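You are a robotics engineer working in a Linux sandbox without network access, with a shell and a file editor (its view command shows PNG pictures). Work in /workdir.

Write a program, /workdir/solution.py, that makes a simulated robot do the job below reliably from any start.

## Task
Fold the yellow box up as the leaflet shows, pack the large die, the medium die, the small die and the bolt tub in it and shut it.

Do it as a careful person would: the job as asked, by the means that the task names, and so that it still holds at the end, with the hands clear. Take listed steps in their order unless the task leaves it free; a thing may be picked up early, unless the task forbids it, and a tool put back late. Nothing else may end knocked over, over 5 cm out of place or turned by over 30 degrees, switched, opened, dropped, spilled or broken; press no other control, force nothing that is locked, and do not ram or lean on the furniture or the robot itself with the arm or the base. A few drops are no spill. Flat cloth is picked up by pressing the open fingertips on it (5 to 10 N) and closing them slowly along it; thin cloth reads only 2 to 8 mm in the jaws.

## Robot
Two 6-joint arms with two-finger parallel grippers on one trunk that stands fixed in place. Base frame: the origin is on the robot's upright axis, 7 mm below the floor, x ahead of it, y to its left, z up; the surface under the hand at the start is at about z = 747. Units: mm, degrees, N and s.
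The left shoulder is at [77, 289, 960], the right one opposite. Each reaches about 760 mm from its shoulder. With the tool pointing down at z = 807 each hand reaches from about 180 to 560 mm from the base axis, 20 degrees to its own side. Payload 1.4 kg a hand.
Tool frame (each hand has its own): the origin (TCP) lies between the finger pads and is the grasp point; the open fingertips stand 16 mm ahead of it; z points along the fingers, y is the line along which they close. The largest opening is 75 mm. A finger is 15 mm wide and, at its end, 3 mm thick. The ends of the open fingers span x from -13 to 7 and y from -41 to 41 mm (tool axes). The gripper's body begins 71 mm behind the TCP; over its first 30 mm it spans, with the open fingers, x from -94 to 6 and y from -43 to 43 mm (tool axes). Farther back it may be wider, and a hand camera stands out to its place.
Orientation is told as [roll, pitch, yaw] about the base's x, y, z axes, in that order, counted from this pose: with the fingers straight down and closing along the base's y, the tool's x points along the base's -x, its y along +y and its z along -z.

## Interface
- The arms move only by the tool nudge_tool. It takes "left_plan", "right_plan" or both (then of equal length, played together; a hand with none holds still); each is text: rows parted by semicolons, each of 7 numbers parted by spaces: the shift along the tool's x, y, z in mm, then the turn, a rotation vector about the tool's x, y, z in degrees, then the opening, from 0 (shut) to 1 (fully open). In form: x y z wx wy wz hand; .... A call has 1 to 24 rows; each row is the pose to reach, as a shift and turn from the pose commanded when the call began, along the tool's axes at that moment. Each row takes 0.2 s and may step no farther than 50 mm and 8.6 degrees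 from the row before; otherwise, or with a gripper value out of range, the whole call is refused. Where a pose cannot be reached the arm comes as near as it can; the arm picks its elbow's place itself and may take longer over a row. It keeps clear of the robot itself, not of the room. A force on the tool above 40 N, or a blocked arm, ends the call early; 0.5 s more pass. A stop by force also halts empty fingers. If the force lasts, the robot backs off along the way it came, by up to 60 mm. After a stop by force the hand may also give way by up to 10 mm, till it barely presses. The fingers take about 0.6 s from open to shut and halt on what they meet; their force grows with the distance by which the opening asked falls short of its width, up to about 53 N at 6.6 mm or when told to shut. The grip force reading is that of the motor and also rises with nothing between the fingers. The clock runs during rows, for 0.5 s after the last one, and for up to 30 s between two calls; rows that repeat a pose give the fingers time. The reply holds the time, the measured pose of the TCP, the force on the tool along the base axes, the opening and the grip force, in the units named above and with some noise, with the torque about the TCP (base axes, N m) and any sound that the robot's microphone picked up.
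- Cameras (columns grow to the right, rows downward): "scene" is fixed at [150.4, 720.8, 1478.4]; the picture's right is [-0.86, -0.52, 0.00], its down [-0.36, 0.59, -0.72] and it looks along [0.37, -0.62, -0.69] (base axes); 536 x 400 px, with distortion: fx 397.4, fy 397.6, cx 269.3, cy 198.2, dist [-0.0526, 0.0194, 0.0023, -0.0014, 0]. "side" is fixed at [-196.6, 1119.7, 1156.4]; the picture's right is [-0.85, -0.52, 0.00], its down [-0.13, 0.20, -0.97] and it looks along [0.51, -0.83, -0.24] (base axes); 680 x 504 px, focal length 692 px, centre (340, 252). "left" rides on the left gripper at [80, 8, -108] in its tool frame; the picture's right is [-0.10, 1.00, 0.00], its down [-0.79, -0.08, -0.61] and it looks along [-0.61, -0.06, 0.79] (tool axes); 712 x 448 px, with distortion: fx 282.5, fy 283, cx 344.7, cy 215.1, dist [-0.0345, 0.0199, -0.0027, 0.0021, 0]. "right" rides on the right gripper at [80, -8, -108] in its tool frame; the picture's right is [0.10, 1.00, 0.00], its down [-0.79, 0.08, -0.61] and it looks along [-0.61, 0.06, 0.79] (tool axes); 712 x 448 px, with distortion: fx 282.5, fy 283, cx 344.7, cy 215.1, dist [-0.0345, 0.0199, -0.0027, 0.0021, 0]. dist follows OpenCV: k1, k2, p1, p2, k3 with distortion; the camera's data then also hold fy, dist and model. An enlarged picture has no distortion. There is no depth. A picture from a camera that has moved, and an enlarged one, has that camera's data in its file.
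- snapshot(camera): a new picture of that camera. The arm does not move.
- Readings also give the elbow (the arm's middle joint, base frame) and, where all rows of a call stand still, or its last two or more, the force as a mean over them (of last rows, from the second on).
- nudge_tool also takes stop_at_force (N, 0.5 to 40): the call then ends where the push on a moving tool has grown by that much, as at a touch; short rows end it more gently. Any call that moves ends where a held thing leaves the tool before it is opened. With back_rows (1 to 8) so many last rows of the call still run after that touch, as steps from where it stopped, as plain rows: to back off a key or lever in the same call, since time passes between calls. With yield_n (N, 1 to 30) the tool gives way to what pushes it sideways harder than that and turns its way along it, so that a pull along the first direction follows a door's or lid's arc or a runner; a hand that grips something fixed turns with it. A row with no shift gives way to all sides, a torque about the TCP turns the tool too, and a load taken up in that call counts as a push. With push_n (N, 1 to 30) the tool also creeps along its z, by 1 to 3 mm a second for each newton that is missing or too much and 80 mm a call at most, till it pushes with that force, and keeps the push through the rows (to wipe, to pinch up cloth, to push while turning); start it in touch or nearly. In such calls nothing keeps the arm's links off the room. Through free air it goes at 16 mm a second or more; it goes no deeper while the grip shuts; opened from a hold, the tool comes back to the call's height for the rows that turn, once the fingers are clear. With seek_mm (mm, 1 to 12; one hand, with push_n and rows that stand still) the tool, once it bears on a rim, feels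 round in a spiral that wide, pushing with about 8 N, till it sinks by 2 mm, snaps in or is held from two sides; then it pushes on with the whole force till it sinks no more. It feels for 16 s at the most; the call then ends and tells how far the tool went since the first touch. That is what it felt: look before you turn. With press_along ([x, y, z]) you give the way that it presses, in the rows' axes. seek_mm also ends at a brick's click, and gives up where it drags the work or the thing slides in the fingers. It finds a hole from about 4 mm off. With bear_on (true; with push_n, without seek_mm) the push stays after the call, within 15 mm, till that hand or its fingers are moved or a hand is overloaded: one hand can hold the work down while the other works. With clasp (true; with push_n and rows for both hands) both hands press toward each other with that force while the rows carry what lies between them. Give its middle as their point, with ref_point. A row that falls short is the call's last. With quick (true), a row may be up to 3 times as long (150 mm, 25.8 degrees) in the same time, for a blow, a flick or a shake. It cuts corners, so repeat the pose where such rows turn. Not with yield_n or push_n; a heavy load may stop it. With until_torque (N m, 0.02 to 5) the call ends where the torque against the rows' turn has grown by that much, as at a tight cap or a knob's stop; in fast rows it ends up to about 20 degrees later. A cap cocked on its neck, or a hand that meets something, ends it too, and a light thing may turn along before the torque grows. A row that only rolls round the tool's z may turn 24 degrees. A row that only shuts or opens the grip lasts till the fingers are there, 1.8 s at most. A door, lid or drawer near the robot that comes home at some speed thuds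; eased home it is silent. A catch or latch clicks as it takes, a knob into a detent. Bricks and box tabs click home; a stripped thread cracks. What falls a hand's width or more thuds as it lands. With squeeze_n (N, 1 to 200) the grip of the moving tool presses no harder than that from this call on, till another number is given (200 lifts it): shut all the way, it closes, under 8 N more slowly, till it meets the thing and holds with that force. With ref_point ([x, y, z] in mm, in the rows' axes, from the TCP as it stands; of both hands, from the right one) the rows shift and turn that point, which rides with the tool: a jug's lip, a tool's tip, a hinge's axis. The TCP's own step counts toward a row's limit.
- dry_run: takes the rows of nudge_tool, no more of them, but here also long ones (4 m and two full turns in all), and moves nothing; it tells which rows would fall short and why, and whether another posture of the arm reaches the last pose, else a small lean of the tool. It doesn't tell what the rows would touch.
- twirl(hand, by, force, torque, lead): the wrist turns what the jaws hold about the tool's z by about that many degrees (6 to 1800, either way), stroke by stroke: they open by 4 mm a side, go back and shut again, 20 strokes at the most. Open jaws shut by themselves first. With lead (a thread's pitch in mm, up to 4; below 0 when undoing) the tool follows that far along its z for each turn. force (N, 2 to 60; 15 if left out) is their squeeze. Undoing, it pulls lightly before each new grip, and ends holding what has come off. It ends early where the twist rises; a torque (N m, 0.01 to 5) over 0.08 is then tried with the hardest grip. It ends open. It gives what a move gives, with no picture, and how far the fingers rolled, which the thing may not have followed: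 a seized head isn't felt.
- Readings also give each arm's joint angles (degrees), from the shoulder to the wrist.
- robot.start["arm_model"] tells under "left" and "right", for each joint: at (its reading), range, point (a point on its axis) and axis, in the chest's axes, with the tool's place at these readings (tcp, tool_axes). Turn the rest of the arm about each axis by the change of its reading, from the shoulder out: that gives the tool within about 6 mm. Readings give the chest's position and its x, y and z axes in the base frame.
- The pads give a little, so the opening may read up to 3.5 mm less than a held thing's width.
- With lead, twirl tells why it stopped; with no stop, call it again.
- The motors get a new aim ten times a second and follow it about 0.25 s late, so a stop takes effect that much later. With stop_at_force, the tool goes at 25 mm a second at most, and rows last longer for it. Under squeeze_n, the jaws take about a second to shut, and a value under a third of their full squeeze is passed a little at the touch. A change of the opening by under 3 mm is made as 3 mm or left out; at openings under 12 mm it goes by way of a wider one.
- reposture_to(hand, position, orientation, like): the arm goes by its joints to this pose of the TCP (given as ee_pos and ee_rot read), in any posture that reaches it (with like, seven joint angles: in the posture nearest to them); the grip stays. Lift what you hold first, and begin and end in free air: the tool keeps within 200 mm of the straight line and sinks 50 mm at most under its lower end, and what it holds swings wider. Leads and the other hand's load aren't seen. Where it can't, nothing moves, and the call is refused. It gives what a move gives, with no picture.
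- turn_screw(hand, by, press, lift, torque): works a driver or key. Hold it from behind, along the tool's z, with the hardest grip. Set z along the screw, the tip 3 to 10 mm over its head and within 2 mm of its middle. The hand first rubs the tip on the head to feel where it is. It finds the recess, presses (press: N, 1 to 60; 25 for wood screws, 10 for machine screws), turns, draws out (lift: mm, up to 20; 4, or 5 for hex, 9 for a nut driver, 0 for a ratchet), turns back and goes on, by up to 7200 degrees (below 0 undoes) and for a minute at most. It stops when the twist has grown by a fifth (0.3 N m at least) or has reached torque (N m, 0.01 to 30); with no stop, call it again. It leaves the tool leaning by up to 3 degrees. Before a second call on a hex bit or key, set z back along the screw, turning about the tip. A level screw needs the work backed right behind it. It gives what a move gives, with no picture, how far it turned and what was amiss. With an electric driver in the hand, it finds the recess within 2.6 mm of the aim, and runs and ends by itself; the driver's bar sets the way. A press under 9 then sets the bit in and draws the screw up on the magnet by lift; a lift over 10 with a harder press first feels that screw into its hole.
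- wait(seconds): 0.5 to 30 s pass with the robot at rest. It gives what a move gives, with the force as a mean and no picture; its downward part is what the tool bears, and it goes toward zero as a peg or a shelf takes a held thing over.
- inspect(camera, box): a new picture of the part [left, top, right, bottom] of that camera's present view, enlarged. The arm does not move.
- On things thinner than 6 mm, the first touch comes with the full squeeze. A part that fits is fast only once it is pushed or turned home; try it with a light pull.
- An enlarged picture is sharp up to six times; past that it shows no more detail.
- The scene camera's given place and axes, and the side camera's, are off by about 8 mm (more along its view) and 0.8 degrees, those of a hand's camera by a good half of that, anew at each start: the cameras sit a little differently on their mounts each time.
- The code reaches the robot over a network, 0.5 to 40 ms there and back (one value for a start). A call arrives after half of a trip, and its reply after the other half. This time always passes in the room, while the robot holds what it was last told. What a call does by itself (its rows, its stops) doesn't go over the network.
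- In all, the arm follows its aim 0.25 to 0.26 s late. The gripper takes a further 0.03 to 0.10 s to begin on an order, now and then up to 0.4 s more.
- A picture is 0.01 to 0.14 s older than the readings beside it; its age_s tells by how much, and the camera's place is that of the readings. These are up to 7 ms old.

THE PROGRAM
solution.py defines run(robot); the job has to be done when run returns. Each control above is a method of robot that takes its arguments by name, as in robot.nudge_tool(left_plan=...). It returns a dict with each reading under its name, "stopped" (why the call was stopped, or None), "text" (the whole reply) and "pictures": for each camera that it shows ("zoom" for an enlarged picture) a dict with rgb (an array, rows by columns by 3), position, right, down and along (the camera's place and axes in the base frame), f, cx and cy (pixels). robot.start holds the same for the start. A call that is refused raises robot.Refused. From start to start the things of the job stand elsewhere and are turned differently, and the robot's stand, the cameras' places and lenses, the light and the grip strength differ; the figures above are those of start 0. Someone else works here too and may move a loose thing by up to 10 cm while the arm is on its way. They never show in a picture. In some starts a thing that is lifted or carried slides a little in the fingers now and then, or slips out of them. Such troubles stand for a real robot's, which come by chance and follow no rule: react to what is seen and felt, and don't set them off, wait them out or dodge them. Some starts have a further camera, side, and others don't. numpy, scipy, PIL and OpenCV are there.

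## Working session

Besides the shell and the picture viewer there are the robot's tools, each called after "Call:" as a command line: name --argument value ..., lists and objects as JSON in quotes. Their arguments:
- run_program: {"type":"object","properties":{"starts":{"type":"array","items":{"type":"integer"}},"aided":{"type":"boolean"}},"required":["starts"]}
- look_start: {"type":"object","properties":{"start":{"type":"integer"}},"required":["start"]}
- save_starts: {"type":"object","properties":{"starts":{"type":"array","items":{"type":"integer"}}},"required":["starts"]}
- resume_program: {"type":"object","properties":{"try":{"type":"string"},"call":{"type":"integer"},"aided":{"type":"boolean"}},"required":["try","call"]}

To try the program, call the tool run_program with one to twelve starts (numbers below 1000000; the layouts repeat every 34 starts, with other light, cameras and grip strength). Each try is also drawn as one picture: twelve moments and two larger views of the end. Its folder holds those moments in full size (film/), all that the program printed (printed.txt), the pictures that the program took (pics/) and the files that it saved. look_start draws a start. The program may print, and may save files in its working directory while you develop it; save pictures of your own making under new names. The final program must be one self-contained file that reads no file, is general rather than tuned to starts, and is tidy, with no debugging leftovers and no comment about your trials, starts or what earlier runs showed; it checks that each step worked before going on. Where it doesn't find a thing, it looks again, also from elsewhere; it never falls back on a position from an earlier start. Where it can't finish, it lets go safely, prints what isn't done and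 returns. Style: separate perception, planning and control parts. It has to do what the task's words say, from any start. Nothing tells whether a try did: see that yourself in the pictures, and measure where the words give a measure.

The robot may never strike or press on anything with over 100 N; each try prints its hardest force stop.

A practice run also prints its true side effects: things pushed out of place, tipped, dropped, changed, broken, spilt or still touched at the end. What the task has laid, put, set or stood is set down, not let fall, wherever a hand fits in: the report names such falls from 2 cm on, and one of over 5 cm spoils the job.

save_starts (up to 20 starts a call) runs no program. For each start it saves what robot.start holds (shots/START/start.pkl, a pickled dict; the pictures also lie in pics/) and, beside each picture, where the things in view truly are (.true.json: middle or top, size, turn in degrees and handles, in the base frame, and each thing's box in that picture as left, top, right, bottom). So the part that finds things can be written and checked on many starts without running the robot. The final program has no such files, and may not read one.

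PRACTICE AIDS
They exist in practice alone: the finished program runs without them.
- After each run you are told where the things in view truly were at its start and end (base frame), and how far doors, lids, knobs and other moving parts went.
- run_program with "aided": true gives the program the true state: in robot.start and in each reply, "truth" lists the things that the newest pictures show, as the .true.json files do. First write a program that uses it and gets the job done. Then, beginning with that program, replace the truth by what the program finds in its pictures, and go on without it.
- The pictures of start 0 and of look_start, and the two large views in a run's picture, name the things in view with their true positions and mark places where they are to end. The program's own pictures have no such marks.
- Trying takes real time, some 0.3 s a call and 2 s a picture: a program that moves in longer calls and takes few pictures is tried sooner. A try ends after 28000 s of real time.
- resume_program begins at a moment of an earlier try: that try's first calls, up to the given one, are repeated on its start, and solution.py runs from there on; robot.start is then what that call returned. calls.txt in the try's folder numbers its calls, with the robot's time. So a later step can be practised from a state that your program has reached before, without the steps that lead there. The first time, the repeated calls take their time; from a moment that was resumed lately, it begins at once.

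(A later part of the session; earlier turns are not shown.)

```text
truly, at the end (base frame, mm): yellow box middle [526.0, 186.0, 741.0], turned 23.0 degrees; large die middle [446.0, -78.0, 756.0], turned -96.0 degrees; yellow box inside top [525.0, 188.0, 743.0], turned 23.0 degrees; medium die middle [523.0, -119.0, 755.0], turned 121.0 degrees; small die middle [677.0, -119.0, 754.0], turned 72.0 degrees; bolt tub middle [595.0, -96.0, 755.0], turned 127.0 degrees; yellow box lid flap middle [418.0, 436.0, 741.0], turned to 0.0 degrees (shut 90.0, open 0.0); yellow box lid middle [452.0, 357.0, 741.0], turned to 0.0 degrees (shut 90.0, open 0.0); yellow box left lid wing middle [359.0, 320.0, 741.0], turned to 0.0 degrees (shut 90.0, open 0.0); yellow box left back ear middle [402.0, 236.0, 764.0], turned to -8.7 degrees (shut 90.0, open 0.0); yellow box right lid wing middle [543.0, 400.0, 741.0], turned to 0.0 degrees (shut 90.0, open 0.0); yellow box back wall middle [488.0, 274.0, 741.0], turned to -0.0 degrees (shut 90.0, open 0.0); yellow box right back ear middle [590.0, 317.0, 741.0], turned to 0.1 degrees (shut 90.0, open 0.0); yellow box left side middle [443.0, 151.0, 765.0], turned to 82.0 degrees (shut 90.0, open 0.0); yellow box right side middle [628.0, 230.0, 741.0], turned to 0.0 degrees (shut 90.0, open 0.0); caddy middle [537.0, 658.0, 753.0], turned -89.0 degrees
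truly, parts that move: yellow box left side turns from 90 (shut) to 0 (open) degrees: 0 at the start, 0 to 147 on the way, 82 at the end; yellow box left back ear turns from 90 (shut) to 0 (open) degrees: 0 at the start, -27.8 to 0 on the way, -8.7 at the end; yellow box left front ear turns from 90 (shut) to 0 (open) degrees: -0 at the start, -27.7 to -0 on the way, -8.7 at the end; yellow box left lid wing turns from 90 (shut) to 0 (open) degrees: 0 at the start, 0 to 0 on the way, 0 at the end; yellow box back wall turns from 90 (shut) to 0 (open) degrees: -0 at the start, -0 to -0 on the way, -0 at the end; yellow box front wall turns from 90 (shut) to 0 (open) degrees: -0 at the start, -0 to 0.1 on the way, 0 at the end; yellow box lid turns from 90 (shut) to 0 (open) degrees: 0 at the start, 0 to 0 on the way, 0 at the end; yellow box wall top turns from 90 (shut) to 0 (open) degrees: -0 at the start, -0 to -0 on the way, -0 at the end
Trying again: stopped in row 23 (left hand): the force on the tool passed its limit at 46 N (the readings are from after the stop); the commanded pose is now the measured one
Not done: folding the box, packing the box, shutting the box (the medium die cannot be found)

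start 637: the program ran to its end; ended at 1485 s after 767 calls; force stops 0; side effects: none; picture: runs/158_start637/film.png
truly, at the start (base frame, mm): yellow box middle [492.0, 70.0, 750.0], turned 10.0 degrees; large die middle [449.0, -259.0, 765.0], turned 163.0 degrees; yellow box inside top [492.0, 71.0, 752.0], turned 10.0 degrees; medium die middle [536.0, -254.0, 764.0], turned -29.0 degrees; small die middle [406.0, -174.0, 763.0], turned 148.0 degrees; bolt tub middle [363.0, -244.0, 764.0], turned 155.0 degrees; yellow box left side middle [384.0, 50.0, 750.0], turned to 0.0 degrees (shut 90.0, open 0.0); yellow box left back ear middle [367.0, 143.0, 750.0], turned to 0.0 degrees (shut 90.0, open 0.0); yellow box left front ear middle [401.0, -46.0, 750.0], turned to -0.0 degrees (shut 90.0, open 0.0); yellow box left lid wing middle [360.0, 238.0, 750.0], turned to 0.0 degrees (shut 90.0, open 0.0); yellow box back wall middle [475.0, 164.0, 750.0], turned to -0.0 degrees (shut 90.0, open 0.0); yellow box front wall middle [510.0, -25.0, 750.0], turned to -0.0 degrees (shut 90.0, open 0.0); yellow box wall top middle [515.0, -51.0, 750.0], turned to -0.0 degrees (shut 90.0, open 0.0); yellow box lid middle [459.0, 253.0, 750.0], turned to -0.0 degrees (shut 90.0, open 0.0); yellow box inner wall middle [519.0, -78.0, 750.0], turned to 0.0 degrees (shut 90.0, open 0.0); yellow box lid flap middle [443.0, 337.0, 750.0], turned to 0.0 degrees (shut 90.0, open 0.0)
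truly, at the end (base frame, mm): yellow box middle [440.0, -61.0, 750.0], turned 10.0 degrees; large die middle [469.0, -27.0, 768.0], turned 83.0 degrees; yellow box inside top [440.0, -59.0, 752.0], turned 10.0 degrees; medium die middle [396.0, -40.0, 767.0], turned 161.0 degrees; small die middle [478.0, -76.0, 766.0], turned -30.0 degrees; bolt tub middle [404.0, -88.0, 767.0], turned -106.0 degrees; yellow box left front ear middle [395.0, -138.0, 774.0], turned to 89.6 degrees (shut 90.0, open 0.0); yellow box wall top middle [451.0, -128.0, 798.0], turned to 90.5 degrees (shut 90.0, open 0.0); yellow box left side middle [354.0, -75.0, 774.0], turned to 89.7 degrees (shut 90.0, open 0.0); yellow box front wall middle [452.0, -132.0, 774.0], turned to 89.4 degrees (shut 90.0, open 0.0); yellow box inner wall middle [451.0, -125.0, 774.0], turned to 88.7 degrees (shut 90.0, open 0.0); yellow box left lid wing middle [360.0, -69.0, 777.0], turned to 96.0 degrees (shut 90.0, open 0.0); yellow box lid flap middle [450.0, -120.0, 772.0], turned to 84.8 degrees (shut 90.0, open 0.0); caddy middle [573.0, 553.0, 762.0], turned -95.0 degrees; yellow box lid middle [439.0, -54.0, 795.0], turned to 94.9 degrees (shut 90.0, open 0.0); yellow box right front ear middle [508.0, -119.0, 774.0], turned to 89.6 degrees (shut 90.0, open 0.0)
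truly, parts that move: yellow box left side turns from 90 (shut) to 0 (open) degrees: 0 at the start, 0 to 138.6 on the way, 89.7 at the end; yellow box left back ear turns from 90 (shut) to 0 (open) degrees: 0 at the start, -8.5 to 164.2 on the way, 90 at the end; yellow box left front ear turns from 90 (shut) to 0 (open) degrees: -0 at the start, -8.5 to 159.7 on the way, 89.6 at the end; yellow box left lid wing turns from 90 (shut) to 0 (open) degrees: 0 at the start, 0 to 163.4 on the way, 96 at the end; yellow box back wall turns from 90 (shut) to 0 (open) degrees: -0 at the start, -1.2 to 90.6 on the way, 87.7 at the end; yellow box front wall turns from 90 (shut) to 0 (open) degrees: -0 at the start, -6.4 to 90.5 on the way, 89.4 at the end; yellow box wall top turns from 90 (shut) to 0 (open) degrees: -0 at the start, -0.3 to 96.4 on the way, 90.5 at the end; yellow box lid turns from 90 (shut) to 0 (open) degrees: -0 at the start, -0.1 to 94.9 on the way, 94.9 at the end
The box is folded, packed and shut.

start 638: the program ran to its end; ended at 1729 s after 848 calls; force stops 0; side effects: none; picture: runs/158_start638/film.png
truly, at the start (base frame, mm): yellow box middle [409.0, 171.0, 751.0], turned 5.0 degrees; large die middle [427.0, -46.0, 766.0], turned 68.0 degrees; yellow box inside top [409.0, 173.0, 752.0], turned 5.0 degrees; medium die middle [373.0, -154.0, 764.0], turned 149.0 degrees; small die middle [546.0, -152.0, 763.0], turned -156.0 degrees; bolt tub middle [293.0, -68.0, 765.0], turned -179.0 degrees; yellow box left side middle [298.0, 162.0, 751.0], turned to 0.0 degrees (shut 90.0, open 0.0); yellow box left front ear middle [306.0, 65.0, 751.0], turned to -0.0 degrees (shut 90.0, open 0.0); yellow box left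 back ear middle [291.0, 257.0, 751.0], turned to 0.0 degrees (shut 90.0, open 0.0); yellow box front wall middle [417.0, 76.0, 751.0], turned to -0.0 degrees (shut 90.0, open 0.0); yellow box wall top middle [419.0, 48.0, 751.0], turned to -0.0 degrees (shut 90.0, open 0.0); yellow box back wall middle [401.0, 267.0, 751.0], turned to -0.0 degrees (shut 90.0, open 0.0); yellow box inner wall middle [421.0, 22.0, 751.0], turned to 0.0 degrees (shut 90.0, open 0.0); yellow box left lid wing middle [293.0, 352.0, 751.0], turned to 0.0 degrees (shut 90.0, open 0.0); yellow box right side middle [519.0, 180.0, 751.0], turned to 0.0 degrees (shut 90.0, open 0.0); yellow box lid middle [393.0, 357.0, 751.0], turned to 0.0 degrees (shut 90.0, open 0.0)
truly, at the end (base frame, mm): yellow box middle [411.0, 75.0, 751.0], turned 15.0 degrees; large die middle [442.0, 120.0, 769.0], turned 9.0 degrees; yellow box inside top [410.0, 77.0, 752.0], turned 15.0 degrees; medium die middle [369.0, 88.0, 767.0], turned 98.0 degrees; small die middle [381.0, 39.0, 766.0], turned -56.0 degrees; bolt tub middle [450.0, 68.0, 768.0], turned -139.0 degrees; yellow box right back ear middle [451.0, 156.0, 775.0], turned to 90.0 degrees (shut 90.0, open 0.0); yellow box back wall middle [392.0, 145.0, 775.0], turned to 87.6 degrees (shut 90.0, open 0.0); caddy middle [392.0, 673.0, 762.0], turned -85.0 degrees; yellow box left back ear middle [336.0, 126.0, 775.0], turned to 89.7 degrees (shut 90.0, open 0.0); yellow box lid middle [409.0, 82.0, 796.0], turned to 94.6 degrees (shut 90.0, open 0.0); yellow box right lid wing middle [489.0, 101.0, 778.0], turned to 90.5 degrees (shut 90.0, open 0.0); yellow box right side middle [494.0, 98.0, 775.0], turned to 89.7 degrees (shut 90.0, open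 0.0); yellow box left lid wing middle [331.0, 59.0, 778.0], turned to 93.6 degrees (shut 90.0, open 0.0); yellow box left side middle [327.0, 53.0, 775.0], turned to 89.7 degrees (shut 90.0, open 0.0); die box leaflet middle [710.0, 193.0, 882.0], turned -85.0 degrees
truly, parts that move: yellow box left side turns from 90 (shut) to 0 (open) degrees: 0 at the start, 0 to 139.1 on the way, 89.7 at the end; yellow box left front ear turns from 90 (shut) to 0 (open) degrees: -0 at the start, -9 to 159.4 on the way, 89.6 at the end; yellow box left back ear turns from 90 (shut) to 0 (open) degrees: 0 at the start, -9 to 164.6 on the way, 89.7 at the end; yellow box front wall turns from 90 (shut) to 0 (open) degrees: -0 at the start, -7.1 to 90.9 on the way, 89.4 at the end; yellow box wall top turns from 90 (shut) to 0 (open) degrees: -0 at the start, -0.3 to 96.3 on the way, 88.1 at the end; yellow box back wall turns from 90 (shut) to 0 (open) degrees: -0 at the start, -0.9 to 90.7 on the way, 87.6 at the end; yellow box inner wall turns from 90 (shut) to 0 (open) degrees: 0 at the start, 0 to 100.7 on the way, 91.1 at the end; yellow box left lid wing turns from 90 (shut) to 0 (open) degrees: 0 at the start, 0 to 160.7 on the way, 93.6 at the end
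The box is folded, packed and shut.

start 640: the program ran to its end; ended at 1197 s after 595 calls; force stops 0; side effects: die box on the floor; picture: runs/158_start640/film.png
truly, at the start (base frame, mm): yellow box middle [526.0, 179.0, 741.0], turned 41.0 degrees; large die middle [613.0, -53.0, 756.0], turned -25.0 degrees; yellow box inside top [525.0, 180.0, 743.0], turned 41.0 degrees; medium die middle [535.0, -61.0, 755.0], turned 155.0 degrees; small die middle [538.0, -178.0, 754.0], turned -81.0 degrees; bolt tub middle [649.0, -158.0, 755.0], turned -115.0 degrees; yellow box left back ear middle [380.0, 179.0, 741.0], turned to 0.0 degrees (shut 90.0, open 0.0); yellow box left side middle [442.0, 107.0, 741.0], turned to 0.0 degrees (shut 90.0, open 0.0); yellow box left lid wing middle [326.0, 257.0, 741.0], turned to 0.0 degrees (shut 90.0, open 0.0); yellow box back wall middle [463.0, 252.0, 741.0], turned to -0.0 degrees (shut 90.0, open 0.0); yellow box lid middle [404.0, 320.0, 741.0], turned to -0.0 degrees (shut 90.0, open 0.0); yellow box left front ear middle [506.0, 33.0, 741.0], turned to -0.0 degrees (shut 90.0, open 0.0); yellow box lid flap middle [348.0, 385.0, 741.0], turned to 0.0 degrees (shut 90.0, open 0.0); yellow box front wall middle [588.0, 107.0, 741.0], turned to -0.0 degrees (shut 90.0, open 0.0); yellow box wall top middle [606.0, 86.0, 741.0], turned to -0.0 degrees (shut 90.0, open 0.0); yellow box right back ear middle [547.0, 323.0, 741.0], turned to 0.0 degrees (shut 90.0, open 0.0)
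truly, at the end (base frame, mm): yellow box middle [321.0, 201.0, 24.0], turned -85.0 degrees; large die middle [613.0, -53.0, 756.0], turned -25.0 degrees; yellow box inside top [322.0, 201.0, 26.0], turned -85.0 degrees; medium die middle [535.0, -61.0, 755.0], turned 155.0 degrees; small die middle [538.0, -178.0, 754.0], turned -81.0 degrees; bolt tub middle [649.0, -158.0, 755.0], turned -115.0 degrees
truly, parts that move: yellow box left back ear turns from 90 (shut) to 0 (open) degrees: 0 at the start, -22.8 to 165.5 on the way, 90.1 at the end; yellow box left side turns from 90 (shut) to 0 (open) degrees: 0 at the start, 0 to 145 on the way, 89.5 at the end; yellow box left lid wing turns from 90 (shut) to 0 (open) degrees: 0 at the start, 0 to 0.7 on the way, 0.7 at the end; yellow box back wall turns from 90 (shut) to 0 (open) degrees: -0 at the start, -2.1 to 1.8 on the way, -1.6 at the end; yellow box lid turns from 90 (shut) to 0 (open) degrees: -0 at the start, -2.1 to 0.2 on the way, -2.1 at the end; yellow box left front ear turns from 90 (shut) to 0 (open) degrees: -0 at the start, -22.8 to 159.8 on the way, 89.6 at the end; yellow box lid flap turns from 90 (shut) to 0 (open) degrees: 0 at the start, 0 to 104.3 on the way, 54.3 at the end; yellow box front wall turns from 90 (shut) to 0 (open) degrees: -0 at the start, -6.8 to 90.8 on the way, 89.4 at the end
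Not done: folding the box, packing the box, shutting the box (the box is not to be seen on the table)

start 641: the program ran to its end; ended at 1929 s after 911 calls; force stops 0; side effects: none; picture: runs/158_start641/film.png
truly, at the start (base frame, mm): yellow box middle [470.0, 217.0, 732.0], turned 8.0 degrees; large die middle [312.0, -146.0, 747.0], turned 141.0 degrees; yellow box inside top [469.0, 218.0, 733.0], turned 8.0 degrees; medium die middle [346.0, -18.0, 745.0], turned 130.0 degrees; small die middle [434.0, -77.0, 744.0], turned -172.0 degrees; bolt tub middle [436.0, -159.0, 746.0], turned 8.0 degrees; yellow box left side middle [360.0, 201.0, 732.0], turned to 0.0 degrees (shut 90.0, open 0.0); yellow box left back ear middle [347.0, 295.0, 732.0], turned to 0.0 degrees (shut 90.0, open 0.0); yellow box left front ear middle [374.0, 104.0, 732.0], turned to -0.0 degrees (shut 90.0, open 0.0); yellow box back wall middle [456.0, 312.0, 732.0], turned to -0.0 degrees (shut 90.0, open 0.0); yellow box front wall middle [483.0, 122.0, 732.0], turned to -0.0 degrees (shut 90.0, open 0.0); yellow box left lid wing middle [343.0, 390.0, 732.0], turned to 0.0 degrees (shut 90.0, open 0.0); yellow box wall top middle [487.0, 95.0, 732.0], turned to -0.0 degrees (shut 90.0, open 0.0); yellow box inner wall middle [491.0, 68.0, 732.0], turned to 0.0 degrees (shut 90.0, open 0.0); yellow box lid middle [443.0, 401.0, 732.0], turned to 0.0 degrees (shut 90.0, open 0.0); yellow box right side middle [579.0, 233.0, 732.0], turned to 0.0 degrees (shut 90.0, open 0.0)
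truly, at the end (base frame, mm): yellow box middle [452.0, 46.0, 732.0], turned 21.0 degrees; large die middle [407.0, 58.0, 750.0], turned 56.0 degrees; yellow box inside top [452.0, 48.0, 733.0], turned 21.0 degrees; medium die middle [475.0, 90.0, 748.0], turned -168.0 degrees; small die middle [427.0, 10.0, 747.0], turned 9.0 degrees; bolt tub middle [487.0, 46.0, 749.0], turned 8.0 degrees; yellow box left back ear middle [372.0, 89.0, 756.0], turned to 89.7 degrees (shut 90.0, open 0.0); yellow box back wall middle [426.0, 114.0, 756.0], turned to 87.6 degrees (shut 90.0, open 0.0); yellow box right back ear middle [484.0, 131.0, 756.0], turned to 89.6 degrees (shut 90.0, open 0.0); caddy middle [454.0, 683.0, 743.0], turned -90.0 degrees; yellow box left front ear middle [423.0, -38.0, 756.0], turned to 89.6 degrees (shut 90.0, open 0.0); yellow box lid middle [450.0, 53.0, 776.0], turned to 95.2 degrees (shut 90.0, open 0.0); yellow box left lid wing middle [375.0, 22.0, 758.0], turned to 95.6 degrees (shut 90.0, open 0.0); yellow box left side middle [371.0, 15.0, 756.0], turned to 89.7 degrees (shut 90.0, open 0.0)
truly, parts that move: yellow box left side turns from 90 (shut) to 0 (open) degrees: 0 at the start, 0 to 141.1 on the way, 89.7 at the end; yellow box left back ear turns from 90 (shut) to 0 (open) degrees: 0 at the start, -13.1 to 163.9 on the way, 89.7 at the end; yellow box left front ear turns from 90 (shut) to 0 (open) degrees: -0 at the start, -13.1 to 159.1 on the way, 89.6 at the end; yellow box back wall turns from 90 (shut) to 0 (open) degrees: -0 at the start, -1.4 to 90.7 on the way, 87.6 at the end; yellow box front wall turns from 90 (shut) to 0 (open) degrees: -0 at the start, -2.1 to 90.6 on the way, 89.4 at the end; yellow box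 left lid wing turns from 90 (shut) to 0 (open) degrees: 0 at the start, 0 to 161.9 on the way, 95.6 at the end; yellow box wall top turns from 90 (shut) to 0 (open) degrees: -0 at the start, -0.3 to 98.1 on the way, 86 at the end; yellow box inner wall turns from 90 (shut) to 0 (open) degrees: 0 at the start, 0 to 100.2 on the way, 93.1 at the end
Trying again: the large die is not in the hand
The box is folded, packed and shut.

start 642: the program ran to its end; ended at 1443 s after 680 calls; force stops 0; side effects: none; picture: runs/158_start642/film.png
truly, at the start (base frame, mm): yellow box middle [488.0, 130.0, 736.0], turned -17.0 degrees; large die middle [714.0, -158.0, 751.0], turned -37.0 degrees; yellow box inside top [489.0, 131.0, 738.0], turned -17.0 degrees; medium die middle [484.0, -130.0, 750.0], turned 119.0 degrees; small die middle [469.0, -244.0, 749.0], turned 165.0 degrees; bolt tub middle [647.0, -46.0, 750.0], turned 62.0 degrees; yellow box left side middle [383.0, 163.0, 736.0], turned to -0.0 degrees (shut 90.0, open 0.0); yellow box left front ear middle [354.0, 70.0, 736.0], turned to -0.0 degrees (shut 90.0, open 0.0); yellow box left back ear middle [411.0, 254.0, 736.0], turned to 0.0 degrees (shut 90.0, open 0.0); yellow box front wall middle [459.0, 38.0, 736.0], turned to -0.0 degrees (shut 90.0, open 0.0); yellow box wall top middle [451.0, 12.0, 736.0], turned to -0.0 degrees (shut 90.0, open 0.0); yellow box back wall middle [517.0, 221.0, 736.0], turned to -0.0 degrees (shut 90.0, open 0.0); yellow box inner wall middle [443.0, -13.0, 736.0], turned to 0.0 degrees (shut 90.0, open 0.0); yellow box left lid wing middle [449.0, 340.0, 736.0], turned to 0.0 degrees (shut 90.0, open 0.0); yellow box right side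 middle [594.0, 97.0, 736.0], turned to 0.0 degrees (shut 90.0, open 0.0); yellow box lid middle [544.0, 308.0, 736.0], turned to 0.0 degrees (shut 90.0, open 0.0)
truly, at the end (base frame, mm): yellow box middle [387.0, 199.0, 44.0], turned -135.0 degrees; large die middle [714.0, -158.0, 751.0], turned -37.0 degrees; yellow box inside top [386.0, 200.0, 42.0], turned -135.0 degrees; medium die middle [466.0, -190.0, 750.0], turned 119.0 degrees; small die middle [469.0, -244.0, 749.0], turned 165.0 degrees; bolt tub middle [647.0, -46.0, 750.0], turned 62.0 degrees
truly, parts that move: yellow box left side turns from 90 (shut) to 0 (open) degrees: -0 at the start, -0 to 141.2 on the way, 89.5 at the end; yellow box left front ear turns from 90 (shut) to 0 (open) degrees: -0 at the start, -13.2 to 158.9 on the way, 89.6 at the end; yellow box left back ear turns from 90 (shut) to 0 (open) degrees: 0 at the start, -13.2 to 164.6 on the way, 90.5 at the end; yellow box front wall turns from 90 (shut) to 0 (open) degrees: -0 at the start, -6.7 to 90.5 on the way, 89.4 at the end; yellow box wall top turns from 90 (shut) to 0 (open) degrees: -0 at the start, -0.3 to 97.3 on the way, 88.6 at the end; yellow box back wall turns from 90 (shut) to 0 (open) degrees: -0 at the start, -4.2 to 1.8 on the way, -1.4 at the end; yellow box inner wall turns from 90 (shut) to 0 (open) degrees: 0 at the start, 0 to 111 on the way, 90.6 at the end; yellow box left lid wing turns from 90 (shut) to 0 (open) degrees: 0 at the start, 0 to 0 on the way, -0 at the end
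Not done: folding the box, packing the box, shutting the box (the box is not to be seen on the table)

start 645: the program ran to its end; ended at 1597 s after 799 calls; force stops 0; side effects: none; picture: runs/158_start645/film.png
truly, at the start (base frame, mm): yellow box middle [465.0, 175.0, 750.0], turned 29.0 degrees; large die middle [482.0, -115.0, 765.0], turned 156.0 degrees; yellow box inside top [464.0, 176.0, 751.0], turned 29.0 degrees; medium die middle [595.0, -84.0, 763.0], turned 161.0 degrees; small die middle [489.0, -199.0, 762.0], turned 126.0 degrees; bolt tub middle [406.0, -93.0, 764.0], turned 89.0 degrees; yellow box left side middle [368.0, 121.0, 750.0], turned to 0.0 degrees (shut 90.0, open 0.0); yellow box left back ear middle [322.0, 204.0, 750.0], turned to 0.0 degrees (shut 90.0, open 0.0); yellow box left front ear middle [416.0, 36.0, 750.0], turned to -0.0 degrees (shut 90.0, open 0.0); yellow box back wall middle [418.0, 258.0, 750.0], turned to -0.0 degrees (shut 90.0, open 0.0); yellow box left lid wing middle [285.0, 291.0, 750.0], turned to 0.0 degrees (shut 90.0, open 0.0); yellow box front wall middle [511.0, 91.0, 750.0], turned to -0.0 degrees (shut 90.0, open 0.0); yellow box wall top middle [525.0, 67.0, 750.0], turned to -0.0 degrees (shut 90.0, open 0.0); yellow box inner wall middle [538.0, 44.0, 750.0], turned to -0.0 degrees (shut 90.0, open 0.0); yellow box lid middle [374.0, 338.0, 750.0], turned to -0.0 degrees (shut 90.0, open 0.0); yellow box right side middle [561.0, 229.0, 750.0], turned to 0.0 degrees (shut 90.0, open 0.0)
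truly, at the end (base frame, mm): yellow box middle [371.0, 41.0, 750.0], turned 10.0 degrees; large die middle [329.0, 62.0, 768.0], turned -174.0 degrees; yellow box inside top [371.0, 43.0, 751.0], turned 10.0 degrees; medium die middle [400.0, 70.0, 766.0], turned -160.0 degrees; small die middle [410.0, 26.0, 765.0], turned -136.0 degrees; bolt tub middle [340.0, 11.0, 767.0], turned -173.0 degrees; yellow box left back ear middle [301.0, 98.0, 774.0], turned to 90.7 degrees (shut 90.0, open 0.0); yellow box back wall middle [359.0, 113.0, 774.0], turned to 87.6 degrees (shut 90.0, open 0.0); yellow box right back ear middle [418.0, 118.0, 774.0], turned to 90.4 degrees (shut 90.0, open 0.0); yellow box lid middle [370.0, 48.0, 795.0], turned to 94.7 degrees (shut 90.0, open 0.0); yellow box left lid wing middle [290.0, 32.0, 777.0], turned to 93.2 degrees (shut 90.0, open 0.0); yellow box left side middle [286.0, 27.0, 774.0], turned to 89.7 degrees (shut 90.0, open 0.0); yellow box left front ear middle [326.0, -36.0, 774.0], turned to 89.6 degrees (shut 90.0, open 0.0); yellow box wall top middle [383.0, -26.0, 798.0], turned to 91.4 degrees (shut 90.0, open 0.0); yellow box front wall middle [383.0, -29.0, 774.0], turned to 89.4 degrees (shut 90.0, open 0.0); yellow box right lid wing middle [449.0, 60.0, 777.0], turned to 97.2 degrees (shut 90.0, open 0.0)
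truly, parts that move: yellow box left side turns from 90 (shut) to 0 (open) degrees: 0 at the start, 0 to 143.7 on the way, 89.7 at the end; yellow box left back ear turns from 90 (shut) to 0 (open) degrees: 0 at the start, -19.2 to 165.2 on the way, 90.7 at the end; yellow box left front ear turns from 90 (shut) to 0 (open) degrees: -0 at the start, -19.2 to 159.8 on the way, 89.6 at the end; yellow box back wall turns from 90 (shut) to 0 (open) degrees: -0 at the start, -4.8 to 90.6 on the way, 87.6 at the end; yellow box left lid wing turns from 90 (shut) to 0 (open) degrees: 0 at the start, 0 to 162 on the way, 93.2 at the end; yellow box front wall turns from 90 (shut) to 0 (open) degrees: -0 at the start, -6.4 to 90.7 on the way, 89.4 at the end; yellow box wall top turns from 90 (shut) to 0 (open) degrees: -0 at the start, -0.3 to 97 on the way, 91.4 at the end; yellow box inner wall turns from 90 (shut) to 0 (open) degrees: -0 at the start, -0 to 98.1 on the way, 87.8 at the end
The box is folded, packed and shut.
```

```bash
cd /workdir; ls runs | tail -14; for s in 640 642; do echo == $s; cat runs/158_start$s/printed.txt | cut -c1-200; done; wc -l src/*.py
```

```text
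157_start629
157_start630
158_start631
158_start632
158_start633
158_start634
158_start635
158_start637
158_start638
158_start640
158_start641
158_start642
158_start645
158_start660
== 640
Not done: folding the box, packing the box, shutting the box (the box is not to be seen on the table)
== 642
Not done: folding the box, packing the box, shutting the box (the box is not to be seen on the table)
   238 src/bench.py
   127 src/blank.py
    58 src/calib.py
    59 src/cam.py
   215 src/ctl.py
   325 src/folding.py
    99 src/items.py
   197 src/job.py
   185 src/kin.py
   140 src/packing.py
    76 src/percept.py
   126 src/plan.py
    86 src/shape.py
    77 src/table.py
   188 src/track.py
   408 src/ways.py
  2604 total
```

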